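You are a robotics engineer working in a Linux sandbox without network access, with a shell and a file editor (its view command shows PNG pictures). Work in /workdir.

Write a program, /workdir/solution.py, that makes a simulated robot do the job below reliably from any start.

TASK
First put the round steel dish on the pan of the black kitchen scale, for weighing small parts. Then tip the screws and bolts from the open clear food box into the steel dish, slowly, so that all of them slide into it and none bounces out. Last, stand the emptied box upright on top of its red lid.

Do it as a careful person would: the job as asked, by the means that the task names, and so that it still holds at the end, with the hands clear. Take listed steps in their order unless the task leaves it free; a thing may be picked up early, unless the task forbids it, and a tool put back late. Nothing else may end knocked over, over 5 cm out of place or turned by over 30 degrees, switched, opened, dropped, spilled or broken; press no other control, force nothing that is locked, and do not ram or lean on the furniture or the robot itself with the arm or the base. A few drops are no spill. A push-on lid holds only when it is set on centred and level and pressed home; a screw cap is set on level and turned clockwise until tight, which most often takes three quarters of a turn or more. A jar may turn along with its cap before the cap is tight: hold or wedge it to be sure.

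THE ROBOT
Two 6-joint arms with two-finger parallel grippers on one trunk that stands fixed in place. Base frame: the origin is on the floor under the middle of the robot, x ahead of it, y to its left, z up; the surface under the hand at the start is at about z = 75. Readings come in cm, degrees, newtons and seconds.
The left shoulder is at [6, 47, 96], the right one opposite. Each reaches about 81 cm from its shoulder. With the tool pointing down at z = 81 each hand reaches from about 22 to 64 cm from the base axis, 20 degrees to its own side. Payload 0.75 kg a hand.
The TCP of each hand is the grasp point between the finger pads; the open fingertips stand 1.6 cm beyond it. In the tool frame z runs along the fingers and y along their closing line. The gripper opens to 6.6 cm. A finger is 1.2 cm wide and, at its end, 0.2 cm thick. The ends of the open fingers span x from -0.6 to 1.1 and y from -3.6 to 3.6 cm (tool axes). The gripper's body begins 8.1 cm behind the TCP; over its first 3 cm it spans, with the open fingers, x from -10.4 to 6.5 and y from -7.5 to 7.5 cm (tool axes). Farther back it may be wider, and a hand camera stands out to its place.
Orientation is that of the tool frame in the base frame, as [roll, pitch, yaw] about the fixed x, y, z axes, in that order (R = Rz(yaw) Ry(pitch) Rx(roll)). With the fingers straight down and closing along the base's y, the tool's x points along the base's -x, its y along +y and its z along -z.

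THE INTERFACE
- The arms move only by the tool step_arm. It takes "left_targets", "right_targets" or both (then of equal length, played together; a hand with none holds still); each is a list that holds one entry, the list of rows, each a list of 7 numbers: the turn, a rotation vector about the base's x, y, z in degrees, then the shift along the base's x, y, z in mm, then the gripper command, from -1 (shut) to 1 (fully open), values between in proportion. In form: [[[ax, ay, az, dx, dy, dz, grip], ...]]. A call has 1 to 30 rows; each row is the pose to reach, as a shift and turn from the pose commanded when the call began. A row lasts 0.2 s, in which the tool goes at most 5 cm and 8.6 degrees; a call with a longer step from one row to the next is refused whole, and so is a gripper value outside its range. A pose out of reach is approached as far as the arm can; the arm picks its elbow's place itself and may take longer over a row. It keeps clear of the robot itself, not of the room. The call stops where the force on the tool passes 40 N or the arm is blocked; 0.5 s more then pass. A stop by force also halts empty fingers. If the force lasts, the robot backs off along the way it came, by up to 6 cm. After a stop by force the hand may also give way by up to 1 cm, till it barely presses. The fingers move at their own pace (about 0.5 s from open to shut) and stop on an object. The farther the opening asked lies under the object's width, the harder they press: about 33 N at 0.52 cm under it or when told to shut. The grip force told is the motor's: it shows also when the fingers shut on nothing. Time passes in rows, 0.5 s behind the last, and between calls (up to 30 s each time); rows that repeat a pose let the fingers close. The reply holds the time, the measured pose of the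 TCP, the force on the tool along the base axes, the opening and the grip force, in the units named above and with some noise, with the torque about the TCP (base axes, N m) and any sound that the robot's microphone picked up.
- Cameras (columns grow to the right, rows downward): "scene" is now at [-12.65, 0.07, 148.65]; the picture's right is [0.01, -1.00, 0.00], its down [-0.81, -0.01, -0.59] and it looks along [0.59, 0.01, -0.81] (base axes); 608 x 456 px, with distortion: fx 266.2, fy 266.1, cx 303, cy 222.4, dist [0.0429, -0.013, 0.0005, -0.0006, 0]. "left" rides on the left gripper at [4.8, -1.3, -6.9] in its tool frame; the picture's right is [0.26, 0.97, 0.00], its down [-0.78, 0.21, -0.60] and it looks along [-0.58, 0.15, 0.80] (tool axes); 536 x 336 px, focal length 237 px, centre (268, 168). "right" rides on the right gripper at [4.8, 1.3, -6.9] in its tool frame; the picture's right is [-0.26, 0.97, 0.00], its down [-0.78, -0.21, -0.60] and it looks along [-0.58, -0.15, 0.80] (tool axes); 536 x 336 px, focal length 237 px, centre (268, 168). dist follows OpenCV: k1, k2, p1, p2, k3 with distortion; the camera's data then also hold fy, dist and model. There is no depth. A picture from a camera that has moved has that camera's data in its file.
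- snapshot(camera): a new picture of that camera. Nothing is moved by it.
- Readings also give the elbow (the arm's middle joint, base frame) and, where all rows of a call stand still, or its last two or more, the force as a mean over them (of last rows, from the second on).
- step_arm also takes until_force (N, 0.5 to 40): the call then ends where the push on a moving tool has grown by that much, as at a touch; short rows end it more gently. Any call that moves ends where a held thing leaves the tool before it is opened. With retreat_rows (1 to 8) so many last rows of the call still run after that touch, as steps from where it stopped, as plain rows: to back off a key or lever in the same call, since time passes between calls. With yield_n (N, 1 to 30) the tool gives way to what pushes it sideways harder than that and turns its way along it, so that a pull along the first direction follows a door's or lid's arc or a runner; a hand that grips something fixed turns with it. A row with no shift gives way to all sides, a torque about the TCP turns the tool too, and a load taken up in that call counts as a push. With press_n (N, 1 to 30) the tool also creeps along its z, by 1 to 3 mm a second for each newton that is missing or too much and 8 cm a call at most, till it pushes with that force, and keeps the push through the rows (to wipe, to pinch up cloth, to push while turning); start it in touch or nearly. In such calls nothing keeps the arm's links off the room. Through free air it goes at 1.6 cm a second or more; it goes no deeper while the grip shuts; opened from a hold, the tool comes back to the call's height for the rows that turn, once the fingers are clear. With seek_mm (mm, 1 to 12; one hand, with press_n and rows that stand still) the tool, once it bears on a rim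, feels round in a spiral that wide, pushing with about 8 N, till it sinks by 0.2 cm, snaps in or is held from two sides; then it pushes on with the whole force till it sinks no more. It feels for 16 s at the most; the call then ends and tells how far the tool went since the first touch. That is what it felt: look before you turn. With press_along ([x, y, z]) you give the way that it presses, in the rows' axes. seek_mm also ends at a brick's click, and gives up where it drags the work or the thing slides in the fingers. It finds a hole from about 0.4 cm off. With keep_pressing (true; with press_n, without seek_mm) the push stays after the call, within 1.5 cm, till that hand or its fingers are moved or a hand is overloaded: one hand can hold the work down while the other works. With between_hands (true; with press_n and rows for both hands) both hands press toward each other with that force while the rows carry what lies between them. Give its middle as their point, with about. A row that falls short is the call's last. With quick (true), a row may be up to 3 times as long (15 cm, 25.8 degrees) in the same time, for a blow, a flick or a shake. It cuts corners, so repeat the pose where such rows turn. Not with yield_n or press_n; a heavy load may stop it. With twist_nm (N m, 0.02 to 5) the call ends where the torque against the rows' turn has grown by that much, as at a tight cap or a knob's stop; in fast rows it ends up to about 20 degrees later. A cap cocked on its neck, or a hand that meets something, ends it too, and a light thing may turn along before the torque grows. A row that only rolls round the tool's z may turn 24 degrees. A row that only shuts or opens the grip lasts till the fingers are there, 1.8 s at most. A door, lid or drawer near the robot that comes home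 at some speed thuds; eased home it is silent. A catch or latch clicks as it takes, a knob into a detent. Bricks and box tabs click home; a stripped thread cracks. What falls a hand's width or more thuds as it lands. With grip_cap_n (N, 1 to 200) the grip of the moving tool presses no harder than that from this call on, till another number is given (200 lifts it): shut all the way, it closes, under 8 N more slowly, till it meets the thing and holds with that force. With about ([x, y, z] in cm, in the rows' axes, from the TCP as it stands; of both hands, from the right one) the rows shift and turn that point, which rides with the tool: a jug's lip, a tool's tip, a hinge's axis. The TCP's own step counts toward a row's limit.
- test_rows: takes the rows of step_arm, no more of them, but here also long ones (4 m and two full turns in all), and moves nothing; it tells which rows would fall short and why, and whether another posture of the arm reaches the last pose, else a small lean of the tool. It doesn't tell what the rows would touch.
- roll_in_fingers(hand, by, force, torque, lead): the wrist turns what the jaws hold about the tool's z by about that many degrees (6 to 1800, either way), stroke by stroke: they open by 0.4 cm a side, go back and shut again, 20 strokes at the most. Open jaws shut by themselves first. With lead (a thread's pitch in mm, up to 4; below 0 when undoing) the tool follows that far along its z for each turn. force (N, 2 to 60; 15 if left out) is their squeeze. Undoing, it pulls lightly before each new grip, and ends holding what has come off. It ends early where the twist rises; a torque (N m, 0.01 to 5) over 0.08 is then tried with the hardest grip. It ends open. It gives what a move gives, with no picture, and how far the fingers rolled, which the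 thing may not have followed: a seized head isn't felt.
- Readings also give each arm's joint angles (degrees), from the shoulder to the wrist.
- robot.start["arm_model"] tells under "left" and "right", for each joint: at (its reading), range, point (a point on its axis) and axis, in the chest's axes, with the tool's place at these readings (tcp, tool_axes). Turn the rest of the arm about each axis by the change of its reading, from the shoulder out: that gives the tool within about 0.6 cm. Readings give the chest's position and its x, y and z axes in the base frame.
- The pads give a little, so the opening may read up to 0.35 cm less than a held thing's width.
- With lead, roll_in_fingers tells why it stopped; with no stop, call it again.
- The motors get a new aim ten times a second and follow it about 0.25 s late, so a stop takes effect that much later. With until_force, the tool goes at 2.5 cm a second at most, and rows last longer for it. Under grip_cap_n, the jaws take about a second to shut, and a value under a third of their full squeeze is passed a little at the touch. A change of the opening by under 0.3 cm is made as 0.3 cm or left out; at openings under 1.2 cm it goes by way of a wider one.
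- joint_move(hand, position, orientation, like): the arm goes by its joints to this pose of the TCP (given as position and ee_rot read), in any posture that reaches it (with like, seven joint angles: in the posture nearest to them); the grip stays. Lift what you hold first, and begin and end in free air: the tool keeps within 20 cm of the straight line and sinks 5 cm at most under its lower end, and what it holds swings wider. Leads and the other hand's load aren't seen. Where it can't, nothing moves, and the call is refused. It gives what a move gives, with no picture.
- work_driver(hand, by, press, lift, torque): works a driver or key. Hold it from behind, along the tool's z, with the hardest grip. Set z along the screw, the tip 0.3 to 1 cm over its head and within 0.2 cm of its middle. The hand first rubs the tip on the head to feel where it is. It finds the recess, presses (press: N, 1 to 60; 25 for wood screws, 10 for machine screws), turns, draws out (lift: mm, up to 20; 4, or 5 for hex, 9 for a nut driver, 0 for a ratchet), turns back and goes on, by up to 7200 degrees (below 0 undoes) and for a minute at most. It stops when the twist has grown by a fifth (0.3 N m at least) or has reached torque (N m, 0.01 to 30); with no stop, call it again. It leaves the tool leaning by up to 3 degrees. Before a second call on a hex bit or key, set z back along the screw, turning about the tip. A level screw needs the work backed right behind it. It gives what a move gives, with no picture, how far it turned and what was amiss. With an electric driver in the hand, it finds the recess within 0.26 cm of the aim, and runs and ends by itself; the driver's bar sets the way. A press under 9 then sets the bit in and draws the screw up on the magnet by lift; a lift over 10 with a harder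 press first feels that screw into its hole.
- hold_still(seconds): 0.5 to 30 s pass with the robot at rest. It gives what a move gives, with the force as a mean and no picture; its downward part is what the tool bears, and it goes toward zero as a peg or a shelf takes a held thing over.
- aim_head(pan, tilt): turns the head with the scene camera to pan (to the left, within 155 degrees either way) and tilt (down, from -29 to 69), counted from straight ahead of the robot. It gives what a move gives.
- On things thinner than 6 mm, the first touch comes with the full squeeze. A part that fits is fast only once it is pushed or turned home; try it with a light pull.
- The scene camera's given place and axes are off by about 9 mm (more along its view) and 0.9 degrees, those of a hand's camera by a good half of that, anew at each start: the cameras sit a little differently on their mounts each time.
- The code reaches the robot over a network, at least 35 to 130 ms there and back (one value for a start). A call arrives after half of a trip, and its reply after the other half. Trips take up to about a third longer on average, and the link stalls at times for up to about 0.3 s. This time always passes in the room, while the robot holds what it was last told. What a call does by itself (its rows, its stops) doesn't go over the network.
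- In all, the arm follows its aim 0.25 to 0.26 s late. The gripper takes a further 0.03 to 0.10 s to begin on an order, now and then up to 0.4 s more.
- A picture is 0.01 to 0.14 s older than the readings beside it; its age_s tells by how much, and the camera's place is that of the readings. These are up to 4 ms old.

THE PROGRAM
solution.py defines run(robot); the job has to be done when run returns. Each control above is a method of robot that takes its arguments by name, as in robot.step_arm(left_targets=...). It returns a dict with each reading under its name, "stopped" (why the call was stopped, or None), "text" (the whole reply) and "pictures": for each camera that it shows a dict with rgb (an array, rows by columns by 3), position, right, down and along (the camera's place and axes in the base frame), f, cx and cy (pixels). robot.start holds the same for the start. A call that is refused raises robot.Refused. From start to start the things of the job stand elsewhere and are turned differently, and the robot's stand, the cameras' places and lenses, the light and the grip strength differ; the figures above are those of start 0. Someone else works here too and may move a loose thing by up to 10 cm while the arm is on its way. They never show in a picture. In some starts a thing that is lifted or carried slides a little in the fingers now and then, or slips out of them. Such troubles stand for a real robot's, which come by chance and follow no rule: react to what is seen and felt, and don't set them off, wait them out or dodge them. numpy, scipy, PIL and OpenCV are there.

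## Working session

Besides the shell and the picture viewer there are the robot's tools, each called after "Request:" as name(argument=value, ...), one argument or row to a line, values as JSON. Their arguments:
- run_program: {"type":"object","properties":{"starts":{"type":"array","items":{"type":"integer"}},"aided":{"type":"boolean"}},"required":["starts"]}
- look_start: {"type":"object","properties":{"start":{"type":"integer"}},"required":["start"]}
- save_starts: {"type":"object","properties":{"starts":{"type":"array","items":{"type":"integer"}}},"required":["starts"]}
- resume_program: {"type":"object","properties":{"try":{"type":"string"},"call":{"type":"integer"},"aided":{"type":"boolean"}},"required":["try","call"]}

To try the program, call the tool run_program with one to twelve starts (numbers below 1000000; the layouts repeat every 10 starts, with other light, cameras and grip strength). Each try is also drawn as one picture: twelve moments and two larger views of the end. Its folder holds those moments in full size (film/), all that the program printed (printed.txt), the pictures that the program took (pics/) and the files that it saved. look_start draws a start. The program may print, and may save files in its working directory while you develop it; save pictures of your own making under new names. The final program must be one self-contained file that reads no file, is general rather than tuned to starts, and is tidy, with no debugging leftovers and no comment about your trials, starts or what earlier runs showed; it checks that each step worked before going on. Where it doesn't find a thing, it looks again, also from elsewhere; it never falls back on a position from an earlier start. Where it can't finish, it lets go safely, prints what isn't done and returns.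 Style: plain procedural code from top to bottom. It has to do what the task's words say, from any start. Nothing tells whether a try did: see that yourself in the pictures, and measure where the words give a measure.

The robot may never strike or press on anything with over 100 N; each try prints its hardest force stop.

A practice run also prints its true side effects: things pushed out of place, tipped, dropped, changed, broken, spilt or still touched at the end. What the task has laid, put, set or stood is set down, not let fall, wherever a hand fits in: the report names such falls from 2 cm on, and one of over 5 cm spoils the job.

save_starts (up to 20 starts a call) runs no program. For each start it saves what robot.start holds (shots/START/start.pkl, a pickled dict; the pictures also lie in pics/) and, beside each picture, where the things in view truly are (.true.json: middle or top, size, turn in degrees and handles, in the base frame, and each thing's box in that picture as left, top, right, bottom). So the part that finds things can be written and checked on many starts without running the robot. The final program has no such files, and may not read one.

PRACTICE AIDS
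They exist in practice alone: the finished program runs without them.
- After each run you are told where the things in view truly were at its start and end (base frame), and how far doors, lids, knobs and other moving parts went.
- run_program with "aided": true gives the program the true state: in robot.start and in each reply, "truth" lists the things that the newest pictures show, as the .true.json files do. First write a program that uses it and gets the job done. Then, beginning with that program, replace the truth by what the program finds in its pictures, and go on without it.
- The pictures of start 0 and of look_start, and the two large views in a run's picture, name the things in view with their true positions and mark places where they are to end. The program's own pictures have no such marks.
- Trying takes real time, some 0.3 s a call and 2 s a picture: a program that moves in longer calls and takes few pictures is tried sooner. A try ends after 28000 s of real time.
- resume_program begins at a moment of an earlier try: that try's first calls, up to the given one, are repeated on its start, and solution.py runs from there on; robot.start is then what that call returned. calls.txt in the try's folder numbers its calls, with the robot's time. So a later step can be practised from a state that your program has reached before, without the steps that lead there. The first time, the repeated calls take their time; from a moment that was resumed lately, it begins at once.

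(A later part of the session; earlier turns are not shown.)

```bash
cd /workdir; wc -l dev/main.py; cat solution.py; cat dev/plan.json; sed -n 1,420p dev/main.py
```

```text
805 dev/main.py
import sys; sys.path.insert(0,'/workdir/dev')
import importlib, wrap, faults
def run(robot): wrap.run(robot, importlib.reload(faults).pick())
{"50":"box_tilt(4)","53":"box_tilt(10)","52":"box_back(30)","54":"box_to_lid(7)","55":"box_to_lid(3)","51":"dish_at(11)","58":"blind","57":"blind","59":"shifted"}
"""Put the steel dish on the scale, tip the screws into it, and stand the emptied box on its lid.

Things are found by fitting their shapes to the edges in the pictures. The same fits feed a Kalman
filter that learns how far the joints and cameras are off from their readings, so the hands are
steered by their true poses. Poses are 4 x 4 matrices in the base frame; units are cm and degrees.
"""
from contextlib import suppress

import cv2
import numpy as np
from numpy.linalg import inv, norm
from scipy.spatial.transform import Rotation

TABLE = 75.0

# A shape is a stack of rings (radius, height) round a rectangular core (half length, half width).
# rim: the ring that shows from all sides; slack: how far the real thing may lie from the shape;
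# least: the weakest fit that counts as seeing it; span: the range of y in which it is looked for.
SHAPES = {
    'scale': dict(core=(8.95, 6.45), rings=[(2.05, 0), (2, 1.77)],
                  rim=None, slack=.1, least=.25, span=(-35, 35)),
    'lid': dict(core=(5.38, 1.77), rings=[(3.08, .6), (3, 2.12)],
                rim=None, slack=.1, least=.22, span=(-10, 55)),
    'dish': dict(core=(0, 0), rings=[(6.1, 1), (7.38, 4.2)],
                 rim=1, slack=.1, least=.22, span=(-52, 20)),
    'box': dict(core=(5.35, 1.78), rings=[(1.78, .3), (2.3, 6.05), (2.76, 6.07), (2.78, 5.65)],
                rim=1, slack=.3, least=.17, span=(0, 52)),
}
# What the dish and the box are to stand on, and where in its frame. The pan lies behind the display.
SEATS = {'dish': ('scale', (1.8, 0, 1.8)), 'box': ('lid', (0, 0, 2.05))}
# Which hand takes them, and its place and (yaw, pitch, lean) in their frame, astride the wall.
HANDS = {'dish': 'right', 'box': 'left'}
GRIPS = {'dish': ((0, -6.8, 3.7), (0, 0, 23)), 'box': ((-2.5, -4, 4.8), (0, 25, 10))}

SIDE = {'left': 1, 'right': -1}
JOINTS = [0, 1, 3, 4, 5, 6]
# By how many degrees friction makes each joint trail its command.
FRICTION = np.array([.16, 1, .46, .18, .28, .2])
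# The open fingers in the left hand's picture; the right hand's picture is its mirror image.
FINGERS = [[(0, 80), (192, 78), (198, 125), (85, 336), (0, 336)],
           [(335, 150), (352, 122), (536, 250), (536, 336), (372, 336)]]
DIRECTIONS = 12

# The filter keeps six numbers for each part: an arm's joint offsets, or a small shift and turn of
# a camera on its mount, of a thing, or of the newest picture alone.
PARTS = ['left arm', 'right arm', 'left', 'right', 'scene', *SHAPES, 'shake']
SLOT = {part: slice(6 * i, 6 * i + 6) for i, part in enumerate(PARTS)}


class Setback(Exception):
    """A step did not work out."""


# ---------------------------------------------------------------- poses

def pose(position=(0, 0, 0), rotation=np.eye(3)):
    T = np.eye(4)
    T[:3, :3], T[:3, 3] = rotation, position
    return T


def turn(axes, *angles):
    """The rotation by these angles about the named fixed axes, in that order."""
    return Rotation.from_euler(axes, [angles], degrees=True).as_matrix()[0]


def twist(v):
    """The pose for a shift and a rotation vector, or the poses for many."""
    v = np.asarray(v, float)
    T = np.zeros(v.shape[:-1] + (4, 4))
    T[..., :3, :3] = Rotation.from_rotvec(v[..., 3:], degrees=True).as_matrix()
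    T[..., :3, 3], T[..., 3, 3] = v[..., :3], 1
    return T


def difference(start, goal):
    """The shift and the rotation vector that lead from one pose to another."""
    rotation = Rotation.from_matrix(goal[:3, :3] @ start[:3, :3].T)
    return np.r_[goal[:3, 3] - start[:3, 3], rotation.as_rotvec(degrees=True)]


def heading(T):
    return np.degrees(np.arctan2(T[1, 0], T[0, 0]))


def level(T, rise=0.0):
    return pose(T[:3, 3] + [0, 0, rise], turn('z', heading(T)))


def downward(yaw, pitch=0, lean=0):
    """A hand pointing down, pitched forward, leaning to its left, then turned by yaw."""
    return turn('yxz', 180 - pitch, lean, yaw)


# ---------------------------------------------------------------- what is believed of the world

def new_world(robot):
    arm, hand_camera = [1.5, 1, 1, 3.5, 2, 3], [.35, .35, .6, .4, .4, .4]
    sigma = np.r_[arm, arm, hand_camera, hand_camera, [.5, .5, .8, 1.3, .8, .8], np.zeros(30)]
    return dict(robot=robot, reading=robot.start, x=np.zeros(len(sigma)), P=np.diag(sigma ** 2),
                things={}, holder={}, taken_from={}, calibrated=False, emptied=False,
                grip=dict.fromkeys(SIDE, 1), lag=dict.fromkeys(SIDE, 0 * FRICTION),
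                random=np.random.default_rng(0))


def joint_angles(world, hand):
    return np.array(world['reading'][hand + '_joint angles'])[JOINTS]


def model_pose(world, hand, angles):
    """Where the arm's model puts the tool at these joint angles."""
    reading, model = world['reading'], world['robot'].start['arm_model'][hand]
    at, axes, points = (np.array(model[key])[JOINTS] for key in ('at', 'axis', 'point'))
    T = pose(reading['chest position'], np.transpose(reading['chest axes']))
    for R, p in zip(Rotation.from_rotvec(axes * np.c_[angles - at], degrees=True).as_matrix(), points):
        T = T @ pose(p - R @ p, R)
    return T @ pose(model['tcp'])


def jacobian(world, hand, angles):
    T = model_pose(world, hand, angles)
    return np.transpose([difference(T, model_pose(world, hand, angles + d)) for d in .1 * np.eye(6)]) / .1


def arm_error(world, hand, x):
    """The transform from a hand's read pose to its true pose, in the arm's present posture."""
    read = joint_angles(world, hand)
    return model_pose(world, hand, read + x[SLOT[hand + ' arm']]) @ inv(model_pose(world, hand, read))


def hand_pose(world, hand, x=None):
    reading = world['reading']
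    read = pose(reading[hand + '_position'], turn('xyz', *reading[hand + '_ee_rot']))
    return arm_error(world, hand, world['x'] if x is None else x) @ read


def thing_pose(world, name, x=None):
    x = world['x'] if x is None else x
    if name in world['holder']:
        return hand_pose(world, world['holder'][name], x) @ twist(x[SLOT[name]]) @ world['things'][name]
    return world['things'][name] @ twist(x[SLOT[name]])


def camera_pose(world, view, x):
    camera = view['camera']
    T = view['pose'] @ twist(x[SLOT[camera]] + x[SLOT['shake']])
    return T if camera == 'scene' else arm_error(world, camera, x) @ T


def seen_pose(world, view, name, x):
    return inv(camera_pose(world, view, x)) @ thing_pose(world, name, x)


def loosen(world, part, sigma):
    world['P'][SLOT[part], SLOT[part]] += np.diag(np.square(sigma))


def forget(world, part, sigma):
    slot = SLOT[part]
    world['x'][slot] = world['P'][slot] = world['P'][:, slot] = 0
    loosen(world, part, sigma)


def seat(world, name):
    base, offset = SEATS[name]
    return level(thing_pose(world, base) @ pose(offset))


def is_seated(world, name):
    """Whether the dish stands well on the pan, or the box square and upright on the lid."""
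    if name in world['holder'] or not {name, SEATS[name][0]} <= set(world['things']):
        return False
    T = inv(seat(world, name)) @ thing_pose(world, name)
    square = name == 'dish' or abs(T[0, 0]) > np.cos(np.radians(15))
    return norm(T[:3, 3]) < 1.8 and T[2, 2] > np.cos(np.radians(15)) and square


def outside(world, name, places):
    """How far these places on the table lie outside a standing thing; below 0 within it."""
    if name not in world['things']:
        return np.full(len(places), np.inf)
    T, shape = thing_pose(world, name), SHAPES[name]
    local = abs((places - T[:2, 3]) @ T[:2, :2])
    return norm(np.maximum(local - shape['core'], 0), axis=1) - shape['rings'][0][0]


def footing(world, name, places):
    """The height at which a thing stands at these places: on the table, or on what it belongs on."""
    base, offset = SEATS.get(name, (None, (0, 0, 0)))
    return TABLE + offset[2] * (outside(world, base, places) < 0)


def believe_standing(world, name, T, spread, fallen=False):
    """Start afresh from the belief that a thing stands within about `spread` of this pose.

    The lid does not lie quite flat, and a fallen thing may lean on the edge of the lid or the scale.
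    """
    place = T[None, :2, 3]
    height = footing(world, name, place)[0]
    lean = 3 if name == 'lid' or (name == 'box' and height > TABLE) else .1
    if fallen and any(-3 < outside(world, base, place)[0] < 8 for base in ('scale', 'lid')):
        height, lean = TABLE + 1, 10
    yaw, yaw_spread = (0, 0) if name == 'dish' else (heading(T), 3 * spread)
    world['holder'].pop(name, None)
    world['things'][name] = pose((*place[0], height), turn('z', yaw))
    forget(world, name, [spread, spread, .1 * lean, lean, lean, yaw_spread])


def grip_in(name):
    place, angles = GRIPS[name]
    return pose(place, downward(*angles))


def believe_held(world, name):
    """The fingers have shut on a thing: they may swing the dish, but lie flat on the box's wall."""
    held = inv(hand_pose(world, HANDS[name])) @ thing_pose(world, name)
    if name == 'box':
        held = twist(difference(np.eye(4), held @ grip_in(name)) * [1, 0, 1, 0, 1, 0]) @ inv(grip_in(name))
    world['things'][name], world['holder'][name] = held, HANDS[name]
    forget(world, name, {'dish': [1, .6, .4, 5, 5, 12], 'box': [.6, .1, .6, 1, 3, 1]}[name])


# ---------------------------------------------------------------- shapes in pictures

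def surface(name, count):
    """Points round each ring, their tangents, and the normals of the faces under and over them."""
    (a, b), rings, up = SHAPES[name]['core'], np.array(SHAPES[name]['rings']), np.array([0, 0, 1.0])
    angle = np.radians(np.r_[np.add.outer([0, 90, 180, 270], np.linspace(0, 90, 10)).ravel(), 360])
    corner = np.repeat([(a, b), (-a, b), (-a, -b), (a, -b), (a, b)], [10, 10, 10, 10, 1], axis=0)
    edge = corner + rings[:, 0].max() * np.c_[np.cos(angle), np.sin(angle)]
    length = np.r_[0, np.cumsum(norm(np.diff(edge, axis=0), axis=1))]
    stations = (np.arange(count) + .5) / count * length[-1]
    x, y, angle = (np.interp(stations, length, v) for v in (*corner.T, angle))
    core, out = np.c_[x, y, 0 * x], np.c_[np.cos(angle), np.sin(angle), 0 * x]
    points = np.concatenate([core + r * out + z * up for r, z in rings])
    faces = np.concatenate([dz * out - dr * up for dr, dz in [(1, 0), *np.diff(rings, axis=0), (-1, 0)]])
    return points, np.tile(np.cross(up, out), (len(rings), 1)), faces[:-count], faces[count:]


def project(view, T, points):
    """The pixels of a thing's points, for one pose or many in the camera's frame."""
    seen = points @ np.swapaxes(T[..., :3, :3], -1, -2) + T[..., None, :3, 3]
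    x, y = (np.clip(seen[..., i] / np.maximum(seen[..., 2], 1e-3), -1.6, 1.6) for i in (0, 1))
    if 'dist' in view:
        (k1, k2, p1, p2, k3), r2 = view['dist'], x * x + y * y
        scale = 1 + r2 * (k1 + r2 * (k2 + r2 * k3))
        x, y = (x * scale + 2 * p1 * x * y + p2 * (r2 + 2 * x * x),
                y * scale + 2 * p2 * x * y + p1 * (r2 + 2 * y * y))
    return np.stack([view['f'] * x + view['cx'], view.get('fy', view['f']) * y + view['cy']], -1)


def outline(view, name, T, count):
    """A shape's points, their places and normal angles in the picture, and how well each shows."""
    points, tangents, under, over = surface(name, count)
    eye = inv(T)[..., :3, 3]
    sees_under, sees_over = (eye @ face.T > (face * points).sum(1) for face in (under, over))
    is_edge = (sees_under != sees_over) | (np.arange(len(points)) // count == SHAPES[name]['rim'])
    places = project(view, T, points)
    along = (project(view, T, points + .05 * tangents) - places) / .05
    broadside = np.minimum(1, norm(along, axis=-1) * norm(eye, axis=-1, keepdims=True) / view['f'])
    return points, places, np.arctan2(along[..., 0], -along[..., 1]), is_edge * broadside


def pixels(view, places):
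    """Row and column indices for places in the picture, kept within it."""
    index = np.clip(np.rint(places), 0, np.array(view['clear'].shape[::-1]) - 1).astype(int)
    return index[..., 1], index[..., 0]


def grow(mask, size):
    return cv2.dilate(np.uint8(mask), np.ones((size, size), np.uint8)) > 0


def read_picture(world, camera, picture):
    """A view: the picture, its colour gradients, and its thin edges sorted by direction."""
    axes = np.transpose([picture['right'], picture['down'], picture['along']])
    view = dict(picture, camera=camera, pose=pose(picture['position'], Rotation.from_matrix(axes).as_matrix()))
    forget(world, 'shake', [.1, .1, .3, .05, .05, .05] if camera == 'scene' else [.08, .08, .15, .15, .15, .15])

    r, g, b = cv2.GaussianBlur(picture['rgb'].astype(np.float32), (0, 0), .9).transpose(2, 0, 1)
    grey = (r + g + b) / 3
    view['brightness'], view['red'] = grey / (np.percentile(grey, 70) + 1), r > 1.45 * g + 10
    colour = np.dstack([grey, r - g, (r + g) / 2 - b])
    light = cv2.GaussianBlur(grey, (0, 0), 8)[..., None] + 60
    view['gx'], view['gy'] = (cv2.Sobel(colour, -1, *d, scale=1 / 8) / light for d in ((1, 0), (0, 1)))

    clear = np.pad(np.ones_like(grey, np.uint8)[4:-4, 4:-4], 4)
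    if camera != 'scene':
        cv2.fillPoly(clear, np.int32(FINGERS), 0)
    view['clear'] = (clear[:, ::-1] if camera == 'right' else clear) > 0

    v, u = np.mgrid[-6:7, -6:7]
    slopes, crests = [], []
    for angle in np.arange(DIRECTIONS) * np.pi / DIRECTIONS:
        c, s = np.cos(angle), np.sin(angle)
        across, along = c * u + s * v, c * v - s * u
        streak = np.exp(-.5 * (across / .5) ** 2 - .5 * (along / 2.5) ** 2)
        slope = norm(cv2.filter2D(c * view['gx'] + s * view['gy'], -1, streak / streak.sum()), axis=2)
        slopes.append(slope)
        crests.append(slope >= .9 * cv2.dilate(slope, np.uint8((abs(across) < 2.3) & (abs(along) < .6))))
    slopes = np.float32(slopes)
    view['grain'] = 4 * np.median(slopes) + .002
    edges = np.maximum(slopes - 1.5 * np.roll(slopes, DIRECTIONS // 2, 0), 0)
    view['edges'] = edges / (edges + view['grain']) * crests * (slopes > .8 * slopes.max(0))
    return view


def single_out(world, view, name):
    """Note in the view where a thing can show, where its colour is, and the edges blurred to three widths."""
    free = view['clear'].copy()
    for other in PARTS[PARTS.index('scale'):PARTS.index(name)]:
        if other in world['things']:
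            _, places, _, shown = outline(view, other, seen_pose(world, view, other, world['x']), 300)
            taken = np.zeros_like(free)
            taken[pixels(view, places[shown > 0])] = True
            free &= ~grow(taken, 5)
    if name == 'box':
        free &= ~grow(view['brightness'] < .35, 7)
    tint = grow({'scale': view['brightness'] < .5, 'lid': view['red']}.get(name, np.ones_like(free)), 3)
    edges = np.float32(view['edges'] * (free & grow(tint, 5)))
    maps = []
    for size, blur in ((7, 2), (3, 1.3), (3, .6)):
        disc = cv2.getStructuringElement(cv2.MORPH_ELLIPSE, (size, size))
        wide = np.array([cv2.GaussianBlur(cv2.dilate(e, disc), (0, 0), blur) for e in edges])
        maps.append(wide - cv2.GaussianBlur(wide.mean(0), (0, 0), 8))
    view[name] = dict(free=free, tint=tint, maps=maps)


def support(view, name, T, sharpness, count=40):
    """For each pose: how much edge lies on the outline with the thing's colour inside, and how much shows."""
    _, places, angle, shown = outline(view, name, T, count)
    index = pixels(view, places)
    inside = pixels(view, places - 5 * np.stack([np.cos(angle), np.sin(angle)], -1))
    shown = shown * view[name]['free'][index]
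    direction = np.rint(angle * DIRECTIONS / np.pi).astype(int) % DIRECTIONS
    edge = view[name]['maps'][sharpness][(direction, *index)] * view[name]['tint'][inside]
    return (edge * shown).sum(-1) / count, shown.sum(-1) / count


def quality(world, view, name, x):
    edge, shown = support(view, name, seen_pose(world, view, name, x), 2, 120)
    return edge / (shown + .2)


# ---------------------------------------------------------------- fitting

def sensitivity(world, view, name, x):
    """A thing's pose in the camera's frame, and how that changes with each of the filter's numbers."""
    T = seen_pose(world, view, name, x)
    J = np.zeros((6, len(x)))
    hands = {view['camera'], world['holder'].get(name)} & set(SIDE)
    for part in ['shake', view['camera'], name, *(hand + ' arm' for hand in hands)]:
        for i in range(len(x))[SLOT[part]]:
            varied = seen_pose(world, view, name, x + .01 * (np.arange(len(x)) == i))
            J[:, i] = difference(np.eye(4), inv(T) @ varied) / .01
    return T, J


def search(world, view, names):
    """Among the states that the belief allows, home in on the one whose outlines meet most edges."""
    linear = [(name, *sensitivity(world, view, name, world['x'])) for name in names]
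    root = np.linalg.cholesky(world['P'] + 1e-9 * np.eye(len(world['x'])))
    effect = np.vstack([J * np.c_[[1, 1, 1, .15, .15, .15]] for _, _, J in linear]) @ root
    _, strength, directions = np.linalg.svd(effect, full_matrices=False)
    modes, finest = root @ directions.T, .04 / np.maximum(strength, .04)
    guesses = np.vstack([0 * strength, world['random'].normal(0, 1.3, (3000, len(strength)))])
    for stage in range(9):
        guesses = np.clip(guesses, -3.5, 3.5)
        changes = guesses @ modes.T
        score = sum(support(view, name, T @ twist(changes @ J.T), stage // 3)[0] for name, T, J in linear)
        best = guesses[np.argsort(.004 * (guesses ** 2).sum(1) - score)[:max(8, 60 >> stage // 2)]]
        near = np.repeat(best, 800 // len(best), 0)
        scatter = .35 * finest ** ((stage + 1) / 9)
        guesses = np.vstack([best, near + world['random'].normal(size=near.shape) * scatter])
    return world['x'] + modes @ best[0]


def nearest_edges(view, places, normals, reach):
    """How far along each normal the likeliest edge lies, and its strength from 0 to 1."""
    offsets = np.arange(-reach, reach + .01, .25)
    lines = np.float32(places[:, None] + offsets[:, None] * normals[:, None])
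    gx, gy = (cv2.remap(view[key], lines, None, cv2.INTER_CUBIC) for key in ('gx', 'gy'))
    c, s = normals.T[:, :, None, None]
    across, along = norm(c * gx + s * gy, axis=2), norm(c * gy - s * gx, axis=2)
    crest = (across[:, 1:-1] >= across[:, :-2]) & (across[:, 1:-1] > across[:, 2:])
    edge = np.maximum(across - 1.5 * along, 0) * np.pad(crest, ((0, 0), (1, 1)))
    edge = edge / (edge + view['grain'])
    pick = np.argmax(edge * np.exp(-.5 * (offsets / reach) ** 2), 1)
    return offsets[pick], edge[np.arange(len(places)), pick]


def refine(world, view, names, x):
    """The filter's update, iterated from the state x: the new state and its covariance."""
    prior = inv(world['P'] + 1e-9 * np.eye(len(x)))
    for reach in (4, 3, 2.5, 2.5):
        information, pull = prior.copy(), prior @ (world['x'] - x)
        for name in names:
            T, J = sensitivity(world, view, name, x)
            points, places, angle, shown = outline(view, name, T, 120)
            use = shown * view[name]['free'][pixels(view, places)] > 0
            if use.sum() < 10:
                continue
            normals = np.c_[np.cos(angle[use]), np.sin(angle[use])]
            offset, strength = nearest_edges(view, places[use], normals, reach)
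            moved = project(view, T @ twist(.01 * np.eye(6)), points[use]) - places[use]
            A = (moved * normals).sum(2).T / .01 @ J
            variance = 1 + (SHAPES[name]['slack'] * view['f'] / norm(T[:3, 3])) ** 2
            weight = shown[use] * strength * (strength > .2) / (1 + (offset / (.4 * reach)) ** 2) / variance
            information += A.T @ (A * weight[:, None])
            pull += A.T @ (weight * offset)
        x = x + np.linalg.solve(information, pull)
    return x, inv(information)


def observe(world, view, names):
    """Learn from those of the things that show about where they are believed to be; return them."""
    for name in names:
        single_out(world, view, name)
    x = search(world, view, names)
    seen = [name for name in names if quality(world, view, name, x) > SHAPES[name]['least']]
```

```bash
cd /workdir; sed -n 420,805p dev/main.py
```

```text
    seen = [name for name in names if quality(world, view, name, x) > SHAPES[name]['least']]
    if seen:
        world['x'], world['P'] = refine(world, view, seen, x)
    return seen


def sweep(world, view, name):
    """The few likeliest poses of a thing that stands anywhere within its hand's reach."""
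    camera = camera_pose(world, view, world['x'])
    step = 3.5 * (camera[2, 3] - TABLE) / view['f']
    ahead, across = np.arange(22, 68, step), np.arange(*SHAPES[name]['span'], step)
    headings = {'dish': [0], 'scale': np.arange(-90, 90, 10)}.get(name, np.arange(-110, 70, 10))
    grid = np.reshape(np.meshgrid(ahead, across, 0, 0, 0, headings), (6, -1)).T
    if name == 'box':
        grid = grid[outside(world, 'scale', grid[:, :2]) > 3]
    grid[:, 2] = footing(world, name, grid[:, :2])
    score = np.concatenate([support(view, name, inv(camera) @ twist(part), 0, 20)[0]
                            for part in np.array_split(grid, len(grid) // 2000 + 1)])
    poses = []
    for _ in range(3):
        best = grid[score.argmax()]
        poses.append(twist(best))
        score[norm(grid[:, :2] - best[:2], axis=1) < 6] = -1
    return poses


def locate(world, view, name, anywhere=False):
    """Find a standing thing where it was, near there, or anywhere; tell whether it was found."""
    single_out(world, view, name)
    starts = [(thing_pose(world, name), spread) for spread in (0, 4) if name in world['things']]
    if anywhere:
        starts += [(start, 2) for start in sweep(world, view, name)]
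    results = []
    for start, spread in starts:
        trial = dict(world, **{key: world[key].copy() for key in ('x', 'P', 'things')})
        if spread:
            believe_standing(trial, name, start, spread)
        x = search(trial, view, [name])
        if spread:
            loosen(trial, name, [10, 10, 0, 0, 0, 0])
        edge, _ = support(view, name, seen_pose(trial, view, name, x), 2, 120)
        doubt = 1.3 if spread else 1
        results.append((edge / doubt, quality(trial, view, name, x) / doubt, trial, x))
    _, fit, trial, x = max(results, key=lambda result: result[0])
    if fit < SHAPES[name]['least']:
        return False
    world['things'] = trial['things']
    world['x'], world['P'] = refine(trial, view, [name], x)
    return True


def follow(world, view, name):
    """See how a held thing lies in the fingers now, since it may have slid."""
    loosen(world, name, {'dish': [.2, .1, .4, 3, 3, 3], 'box': [.5, .03, .5, .5, 2, .5]}[name])
    observe(world, view, [name])


def shows_screws(world, view):
    """Whether dark specks lie on the floor of the held box, seen from above against the bare table."""
    T = seen_pose(world, view, 'box', world['x'])
    ring = surface('box', 40)[0][:40] * [.97, .94, 1]
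    floor = np.zeros(view['clear'].shape, np.uint8)
    cv2.fillConvexPoly(floor, cv2.convexHull(np.int32(project(view, T, np.r_[ring, ring + [0, 0, .5]]))), 1)
    hand = T @ inv(thing_pose(world, 'box')) @ hand_pose(world, 'left')
    tip, root = project(view, hand, np.array([[0, 0, 1.6], [0, 0, -8]])).astype(int).tolist()
    cv2.line(floor, tip, root, 0, int(3 * view['f'] / norm(T[:3, 3])))
    blue = cv2.GaussianBlur(np.ascontiguousarray(view['rgb'][..., 2]), (0, 0), 1)
    around = np.minimum(cv2.morphologyEx(blue, cv2.MORPH_CLOSE, np.ones((9, 9))), cv2.medianBlur(blue, 15))
    return np.sum((blue < .77 * around) & (floor > 0) & view['clear']) > 8


# ---------------------------------------------------------------- moving

def holds(world, hand):
    return .1 < world['reading'][hand + '_opening'] < 1.5


def nudge(world, hand, way, count, lever=np.zeros(3), **options):
    """Shift and turn a hand by `way` in so many rows; return why it was stopped, if it was.

    The turn is about the point from which `lever` leads to the TCP. The rows lead each joint by as
    much as friction will hold it back.
    """
    angles, lag = joint_angles(world, hand), world['lag'][hand]
    J = jacobian(world, hand, angles)
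    rows, last, lead = [], np.zeros(6), J @ lag
    for part in np.linspace(0, way, count + 1)[1:]:
        part[:3] += twist(part)[:3, :3] @ lever - lever
        change, last = np.linalg.pinv(J, 1e-3) @ (part - last), part
        angles = angles + change
        lag = np.clip(lag + np.clip(10 * change, -FRICTION, FRICTION), -FRICTION, FRICTION)
        J = jacobian(world, hand, angles)
        row = part + J @ lag - lead
        rows.append([*row[3:].tolist(), *(10 * row[:3]).tolist(), world['grip'][hand]])
    world['reading'] = world['robot'].step_arm(**{hand + '_targets': [rows]}, **options)
    world['lag'][hand] = 0 * lag if world['reading']['stopped'] else lag
    return world['reading']['stopped']


def set_grip(world, hand, command):
    world['grip'][hand] = command
    nudge(world, hand, np.zeros(6), 4)


def move(world, hand, goal, load=None, fixes=0, speed=2.5, spin=5):
    """Bring a hand, or its load, to a pose. Each leg and fix starts from where it has really got to."""
    def here():
        return thing_pose(world, load) if load else hand_pose(world, hand)

    def parts(way, shift, angle):
        return int(max(norm(way[:3]) / shift, norm(way[3:]) / angle)) + 1

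    for legs in [*range(parts(difference(here(), goal), 15, 30), 0, -1), *[1] * fixes]:
        way = difference(here(), goal) / legs
        if parts(way, .35, 1.5) == 1:
            break
        lever = (hand_pose(world, hand) - here())[:3, 3]
        stopped = nudge(world, hand, way, min(30, parts(way, speed, spin) + 1), lever)
        if stopped or (load and not holds(world, hand)):
            raise Setback(stopped or f'the {load} has left the hand')


def carry(world, name, goal, fixes=0, speed=2, spin=5):
    move(world, HANDS[name], goal, name, fixes, speed, spin)


def park(world, hand):
    """Take a hand straight up, then out to its side, clear of the scene camera's view."""
    here = hand_pose(world, hand)
    move(world, hand, pose((0, 0, max(0, TABLE + 19 - here[2, 3]))) @ here)
    move(world, hand, pose((25, 40 * SIDE[hand], TABLE + 30), downward(0)))


def look(world, camera):
    world['reading'] = world['robot'].hold_still(seconds=.5)
    return read_picture(world, camera, world['robot'].snapshot(camera=camera)['pictures'][camera])


def look_at(world, hand, target, angles, distance):
    """Look at a point with a hand's camera, from as near to this stance as the arm reaches."""
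    side, rotation = SIDE[hand], downward(*angles)
    in_sight = np.array([4.8, -1.3 * side, -6.9]) + distance * np.array([-.35, .09 * side, .93])
    position = target - rotation @ in_sight
    shoulder_to_wrist = position - 20 * rotation[:, 2] - (6, 47 * side, 96)
    position -= shoulder_to_wrist * max(0, 1 - 57 / norm(shoulder_to_wrist))
    move(world, hand, pose(position, rotation))
    return look(world, hand)


def look_at_held_box(world):
    """The right hand's camera looks across into the box that the left hand holds."""
    target = thing_pose(world, 'box')[:3, 3] + (1, 0, 2)
    reach = target[:2] - (6, -47)
    bearing = np.degrees(np.arctan2(reach[1], reach[0]))
    pitch = np.interp(norm(reach), (70, 90), (15, 40))
    return look_at(world, 'right', target, (bearing + 10, pitch, 0), 28)


# ---------------------------------------------------------------- finding the things

def seek(world, name):
    """Look round for a thing with the camera of the hand on its side, then straight at its likeliest place."""
    hand = 'left' if name in ('lid', 'box') else 'right'
    stance = (-25 * SIDE[hand], 15, 0), 38
    for x, y in ((36, 22), (52, 22), (40, 0), (42, 40)):
        park(world, hand)
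        view = look_at(world, hand, np.array([x, y * SIDE[hand], TABLE]), *stance)
        single_out(world, view, name)
        view = look_at(world, hand, sweep(world, view, name)[0][:3, 3], *stance)
        if locate(world, view, name, anywhere=True):
            park(world, hand)
            return
    raise Setback(f'the {name} is not to be seen')


def survey(world):
    """With both hands out of the way, see where each thing stands."""
    for hand in SIDE:
        park(world, hand)
    world['robot'].aim_head(pan=0, tilt=42)
    view = look(world, 'scene')
    for name in SHAPES:
        if not locate(world, view, name, anywhere=True):
            seek(world, name)


def calibrate(world):
    """Each hand looks at the things from very different stances, which shows up its joints' errors."""
    stances = {'left': [(0, 25, 10), (-80, 15, 10), (10, -20, -45), (60, -10, -10)],
               'right': [(70, 10, 0), (0, -15, 45), (0, 10, 15)]}
    for hand, neighbour in (('left', 'lid'), ('right', 'dish')):
        target = .73 * seat(world, 'dish')[:3, 3] + .27 * thing_pose(world, neighbour)[:3, 3]
        good = [len(observe(world, look_at(world, hand, target, angles, 31), list(SHAPES))) > 1
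                for angles in stances[hand]]
        park(world, hand)
        if sum(good) < 2:
            raise Setback(f'the {hand} camera does not show the things where they should be')
    world['calibrated'] = True


# ---------------------------------------------------------------- taking and setting down

def close_in(world, name):
    """Bring the open hand over a thing in two stages; tell whether it stayed where it was expected."""
    hand, found = HANDS[name], level(thing_pose(world, name))
    for standoff in ((4.5, 3.3, -12), (0, 0, -6)):
        move(world, hand, found @ grip_in(name) @ pose(standoff), fixes=1)
        if not locate(world, look(world, hand), name):
            seek(world, name)
            return False
        expected, found = found, thing_pose(world, name)
        if norm(difference(expected, found)[:3]) > 1.5:
            return False
    return True


def pick_up(world, name):
    hand = HANDS[name]
    if not any(close_in(world, name) for _ in range(4)):
        raise Setback(f'the {name} does not stay in one place')
    move(world, hand, thing_pose(world, name) @ grip_in(name), fixes=3, speed=1)
    world['taken_from'][name] = level(thing_pose(world, name))
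    set_grip(world, hand, -1)
    believe_held(world, name)
    if not holds(world, hand):
        raise Setback(f'the fingers missed the wall of the {name}')
    carry(world, name, level(thing_pose(world, name), 4.3), fixes=2, speed=1)


def let_go(world, name):
    hand = HANDS[name]
    fallen = not holds(world, hand)
    believe_standing(world, name, thing_pose(world, name), 2 if fallen else 1, fallen)
    set_grip(world, hand, -.3)
    move(world, hand, hand_pose(world, hand) @ pose((0, 0, -8)))
    set_grip(world, hand, 1)


def feel_down(world, hand, depth, force):
    """Lower a hand till it meets this force. It is set going first, so that friction is not taken for it."""
    down = np.array([0, 0, -1, 0, 0, 0])
    return nudge(world, hand, .4 * down, 3) or nudge(world, hand, depth * down, 25, until_force=force)


def set_down(world, name, goal):
    """Lower a thing from above its place till it touches, then let go."""
    hand = HANDS[name]
    carry(world, name, level(goal, 1.6), fixes=1, speed=.7)
    for force in (5, 8):
        if not feel_down(world, hand, 4, force):
            raise Setback(f'the {name} met nothing under it')
        if thing_pose(world, name)[2, 3] < goal[2, 3] + .8:
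            break
    let_go(world, name)


def set_on_seat(world, name, watch):
    """Carry a thing over its seat, line it up by the views that `watch` gives, and set it down."""
    def goal():
        T = seat(world, name)
        return pose(T[:3, 3], level(thing_pose(world, name))[:3, :3]) if name == 'dish' else T

    base = SEATS[name][0]
    for _ in range(4):
        carry(world, name, level(goal(), 3), fixes=2)
        view = watch(world)
        follow(world, view, name)
        if not locate(world, view, base):
            raise Setback(f'the {base} is not where it was')
        if norm(difference(thing_pose(world, name), goal())[:2]) < .6:
            break
    set_down(world, name, goal())


def make_safe(world):
    """Put back what is held, or else lower it where it is, and take the hands away."""
    failures = (Setback, world['robot'].Refused)
    for name, hand in list(world['holder'].items()):
        with suppress(*failures):
            if holds(world, hand):
                here, place = pose((0, 0, 3)) @ thing_pose(world, name), world['taken_from'][name]
                carry(world, name, here, fixes=1, speed=1)
                carry(world, name, level(place, np.clip(here[2, 3] - place[2, 3], 4, 9)), fixes=2, speed=1.5)
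                set_down(world, name, place)
        with suppress(*failures):
            if name in world['holder']:
                if holds(world, hand):
                    feel_down(world, hand, 15, 10)
                let_go(world, name)
    for hand in SIDE:
        with suppress(*failures):
            set_grip(world, hand, 1)
            park(world, hand)


# ---------------------------------------------------------------- pouring

def pouring_pose(world, tilt, height):
    """The box tilted over a corner, its lowest point so high over the dish's foot.

    While it is not yet steep it keeps off to its own side; from then on the corner's edge, down
    which the screws slide, is centred over the dish.
    """
    rotation = turn('zyz', -45, tilt, 60)
    corner = np.array([(7.37, 3.77, 6.1), (6.2, 2.8, 0)]) @ rotation.T
    aim = thing_pose(world, 'dish')[:3, 3] + (-.5, -.8, height) + max(0, 1 - tilt / 55) * np.array([-2, 22, 0])
    return pose(aim - np.r_[corner[:, :2].mean(0), corner[:, 2].min()], rotation)


def pour(world):
    """Dip a corner of the box into the dish and tilt it on slowly, while the right hand's camera watches."""
    high, low = 7, 3.4
    watching = pose(thing_pose(world, 'dish')[:3, 3] + (4, -16, 14), downward(112, 18))
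    move(world, 'right', watching, fixes=1)
    follow(world, look(world, 'right'), 'box')
    carry(world, 'box', level(thing_pose(world, 'box'), 3), speed=1)
    for tilt in (5, 15, 30, 45, 60):
        carry(world, 'box', pouring_pose(world, tilt, high), speed=1, spin=2)
    view = look(world, 'right')
    if not observe(world, view, ['dish']):
        raise Setback('the dish is not where it was')
    follow(world, view, 'box')
    carry(world, 'box', pouring_pose(world, 60, low), fixes=3, speed=.5)
    for tilt in range(65, 125, 5):
        if tilt % 10:
            follow(world, look(world, 'right'), 'box')
        carry(world, 'box', pouring_pose(world, tilt, low), speed=.4, spin=1)
    world['robot'].hold_still(seconds=1.5)
    carry(world, 'box', pouring_pose(world, 120, high + 1), fixes=2, speed=1)
    for tilt in (100, 80, 60, 35, 10):
        carry(world, 'box', pouring_pose(world, tilt, high + 1), spin=4)


def is_empty(world):
    """Hold the box level over the bare table where it stood, and look into it."""
    x, y = world['taken_from']['box'][:2, 3]
    place = pose((x, max(y + 2, thing_pose(world, 'dish')[1, 3] + 21), TABLE), turn('z', -90))
    carry(world, 'box', level(place, 8))
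    carry(world, 'box', level(place, 5), fixes=1)
    view = look_at_held_box(world)
    follow(world, view, 'box')
    return not shows_screws(world, view)


# ---------------------------------------------------------------- the job

def do_job(world):
    """Do those steps that are still open, checking each."""
    survey(world)
    if not world['calibrated']:
        calibrate(world)

    if not is_seated(world, 'dish'):
        pick_up(world, 'dish')
        follow(world, look(world, 'scene'), 'dish')
        set_on_seat(world, 'dish', lambda world: look(world, 'scene'))
        survey(world)
        if not is_seated(world, 'dish'):
            raise Setback('the dish does not stand well on the pan')

    if not (world['emptied'] and is_seated(world, 'box')):
        pick_up(world, 'box')
        for _ in range(3):
            if not world['emptied']:
                pour(world)
                world['emptied'] = is_empty(world)
        set_on_seat(world, 'box', look_at_held_box)
        survey(world)
        if not (is_seated(world, 'dish') and is_seated(world, 'box')):
            raise Setback('the dish or the box does not stand well')


def run(robot):
    world = new_world(robot)
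    for _ in range(6):
        try:
            do_job(world)
            break
        except (Setback, robot.Refused) as problem:
            print('Setback:', problem)
            make_safe(world)
    steps = {'the dish is not on the pan': is_seated(world, 'dish'),
             'the box was not seen empty': world['emptied'],
             'the box is not on its lid': is_seated(world, 'box')}
    missing = [complaint for complaint, done in steps.items() if not done]
    print('Not done: ' + '; '.join(missing) if missing else 'Done.')
```

```bash
cd /workdir; cat dev/wrap.py; cat dev/faults.py; cat dev/brief.py; ls runs | tail -30
```

```text
import sys,os,pickle,time,importlib,traceback
sys.path.insert(0,'/workdir/dev')
import numpy as np
np.set_printoptions(precision=1,suppress=True,linewidth=200)
import main
NAME={'scale':'kitchen scale','lid':'lid','dish':'steel parts dish','box':'food box'}
HALF={'scale':.9,'lid':1.3,'dish':2.1,'box':3.05}
def run(robot,tweak=None):
    importlib.reload(main); M=main
    F=open('log.txt','w'); L=[]; S={'truth':None,'q':[],'calls':0}
    pickle.dump({k:v for k,v in robot.start.items() if k!='pictures'},open('start.pkl','wb'))
    def P(*a): print(*a,file=F,flush=True)
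    def things():
        t=S['truth']; return (t['things'] if isinstance(t,dict) else t) or []
    def tr(n):
        t=[x for x in things() if x['name']==NAME[n]]
        return t[0] if t else None
    def state(w,n):
        if n not in w['things']: return n+' ?'
        T=M.thing_pose(w,n); c=(T@[0,0,HALF[n],1])[:3]; t=tr(n); tilt=np.degrees(np.arccos(min(1,T[2,2])))
        return f"{n} {c} h{M.heading(T):.0f} t{tilt:.0f}"+(f" ERR {c-t['centre']} true t{t['tilt']} low {t['foot_top_z'][0]}" if t else '')
    def stack(): return [f.name for f in traceback.extract_stack() if f.filename.endswith('main.py') and f.name not in('run','do_job','<listcomp>','<genexpr>','<lambda>')]
    def look(w,cam):
        w['reading']=robot.hold_still(seconds=.5); r=robot.snapshot(camera=cam); S['truth']=r.get('truth'); S['calls']+=2
        tag='/'.join(stack())
        L.append(dict(tag=tag,cam=cam,pic=dict(r['pictures'][cam]),r={k:v for k,v in w['reading'].items() if k!='pictures'},truth=S['truth'],
            w={k:w[k].copy() for k in('x','P','things','holder')}))
        P(f"#{len(L)-1} call {S['calls']} t{w['reading']['time_s']} LOOK {cam} {tag}")
        return M.read_picture(w,cam,r['pictures'][cam])
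    M.look=look
    oq=M.quality
    def quality(w,v,n,x):
        q=oq(w,v,n,x); S['q'].append(f'{n[0]}{q*100:.0f}'); return q
    M.quality=quality
    def wrapv(fn):
        o=getattr(M,fn)
        def f(w,v,names,*a,**k):
            S['q']=[]; r=o(w,v,names,*a,**k)
            P('    ',fn,r,' '.join(S['q']),'|',' | '.join(state(w,n) for n in([names] if isinstance(names,str) else names)))
            L[-1]['after']={k:w[k].copy() for k in('x','P','things','holder')}
            return r
        setattr(M,fn,f)
    wrapv('observe'); wrapv('locate')
    on=M.nudge
    def nudge(w,h,way,count,*a,**o):
        r=on(w,h,way,count,*a,**o); R=w['reading']; S['truth']=R.get('truth'); S['calls']+=1
        x=[l[:150] for l in R['text'].split('\n') if not l.startswith(('left_','right_','left j','right j','chest','head','time_s'))]
        held=[n for n,hh in w['holder'].items() if hh==h]
        P(f"  c{S['calls']} {h[0]} {(stack()or[''])[0]} {way} n{count} -> {M.hand_pose(w,h)[:3,3]} F{np.array(R[h+'_wrist_force']).round().astype(int)} o{R[h+'_opening']}",*(state(w,n) for n in held),*x)
        if 'pour' in stack() and S['truth']: P('        screws',[x['centre'] for x in things() if x['name'].endswith(('bolt','screw'))])
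        return r
    M.nudge=nudge
    osc=M.shows_screws
    def shows(w,v):
        r=osc(w,v); P('     screws seen',r); return r
    M.shows_screws=shows
    if tweak: tweak(M)
    t0=time.time()
    try: M.run(robot)
    finally:
        pickle.dump(L,open('log.pkl','wb')); P('real',time.time()-t0); F.close()
import os,re,traceback,json
import numpy as np
def stack(): return [f.name for f in traceback.extract_stack() if f.filename.endswith('main.py')]
def drop_when(M,name,cond,times=1):
    """split each carry into short bits; let the thing fall once cond(world, stack) holds"""
    on=M.nudge; S={'left':times}
    def nudge(w,h,way,count,*a,**o):
        if not(S['left'] and w['holder'].get(name)==h and np.any(way) and not o and 'make_safe' not in stack()): return on(w,h,way,count,*a,**o)
        n=max(1,int(np.linalg.norm(way[:3])/2.5))
        for i in range(n):
            r=on(w,h,way/n,max(2,count//n),*a,**o)
            if r: return r
            if cond(w,stack()):
                S['left']-=1
                print('FAULT drop',name,M.thing_pose(w,name)[:3,3].round(1))
                z=[0]*6
                w['robot'].step_arm(**{h+'_targets':[[z+[-.5]]*4]})
                w['reading']=w['robot'].step_arm(**{h+'_targets':[[z+[-1]]*4]})
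                return 'the held thing left the tool (injected)'
    M.nudge=nudge
def pos(M,w,n): return M.thing_pose(w,n)[:3,3]
def tilt(M,w,n): return np.degrees(np.arccos(min(1,M.thing_pose(w,n)[2,2])))
def dish_at(d):
    return lambda M: drop_when(M,'dish',lambda w,s:'set_on_seat' in s and abs(pos(M,w,'dish')[1]-pos(M,w,'scale')[1])<d)
def box_lift(M): drop_when(M,'box',lambda w,s:'pick_up' in s and pos(M,w,'box')[2]>78.5)
def box_high(M): drop_when(M,'box',lambda w,s:'pour' in s and pos(M,w,'box')[2]>81.5)
def box_tilt(t): return lambda M: drop_when(M,'box',lambda w,s:'pour' in s and tilt(M,w,'box')>t)
def box_back(t): return lambda M: drop_when(M,'box',lambda w,s:'is_empty' in s and tilt(M,w,'box')<t)
def box_to_lid(d): return lambda M: drop_when(M,'box',lambda w,s:'set_on_seat' in s and abs(pos(M,w,'box')[0]-pos(M,w,'lid')[0])<d)
def abort_at(t):
    def tw(M):
        oc=M.carry; S=[1]
        def carry(w,n,*a,**k):
            oc(w,n,*a,**k)
            if S and 'pour' in stack() and tilt(M,w,'box')>t: S.pop(); raise M.Setback('injected')
        M.carry=carry
    return tw
def short_pour(t):
    def tw(M):
        op,opp=M.pour,M.pouring_pose; S=[1]
        def pour(w):
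            if S: S.pop(); M.pouring_pose=lambda w,a,h:opp(w,min(a,t),h)
            op(w); M.pouring_pose=opp
        M.pour=pour
    return tw
def blind(M):
    ol=M.locate; S={('survey','dish'),('survey','box'),('survey','scale'),('survey','lid'),('close_in','dish'),('close_in','box'),('set_on_seat','lid')}
    def locate(w,v,n,*a,**k):
        key=(stack()[-1],n)
        if key in S: S.discard(key); print('FAULT blind',key); return False
        return ol(w,v,n,*a,**k)
    M.locate=locate
def pick():
    plan=json.load(open('/workdir/dev/plan.json'))
    m=re.search(r'start(\d+)',os.getcwd())
    if m: what=plan.get(m.group(1))
    else: what=None; print('cwd',os.getcwd())
    print('scenario',what)
    return eval(what) if what else None
def shifted(M):
    """the belief is put off by 9 cm, as if the thing had been moved"""
    op,os_=M.pick_up,M.set_on_seat; S={'box':(-4,8),'scale':(5,-7),'lid':(-6,6.5)}
    def off(w,n):
        if n in S: w['things'][n]=M.pose((*S.pop(n),0))@w['things'][n]; print('FAULT shifted',n)
    def pick_up(w,n): off(w,n); op(w,n)
    def set_on_seat(w,n,*a): off(w,M.SEATS[n][0]); os_(w,n,*a)
    M.pick_up,M.set_on_seat=pick_up,set_on_seat
import sys,re
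# prints the chosen parts of a log compactly
run,pat=sys.argv[1],sys.argv[2]
for l in open(f'/workdir/runs/{run}/log.txt'):
    if re.search(pat,l):
        l=re.sub(r'\[\s+','[',re.sub(r' +',' ',l.rstrip())); l=re.sub(r'\. ',' ',l).replace('.]',']').replace('-0 ','0 ')
        print(l[:int(sys.argv[3]) if len(sys.argv)>3 else 200])
011_start28
011_start29
012_start30
013_start31
013_start32
013_start33
013_start34
013_start35
013_start36
013_start37
014_start12
015_start40
015_start41
015_start42
015_start43
015_start44
015_start45
015_start46
015_start47
015_start48
015_start49
016_start50
016_start51
016_start52
016_start53
016_start54
016_start55
016_start57
016_start58
016_start59
```

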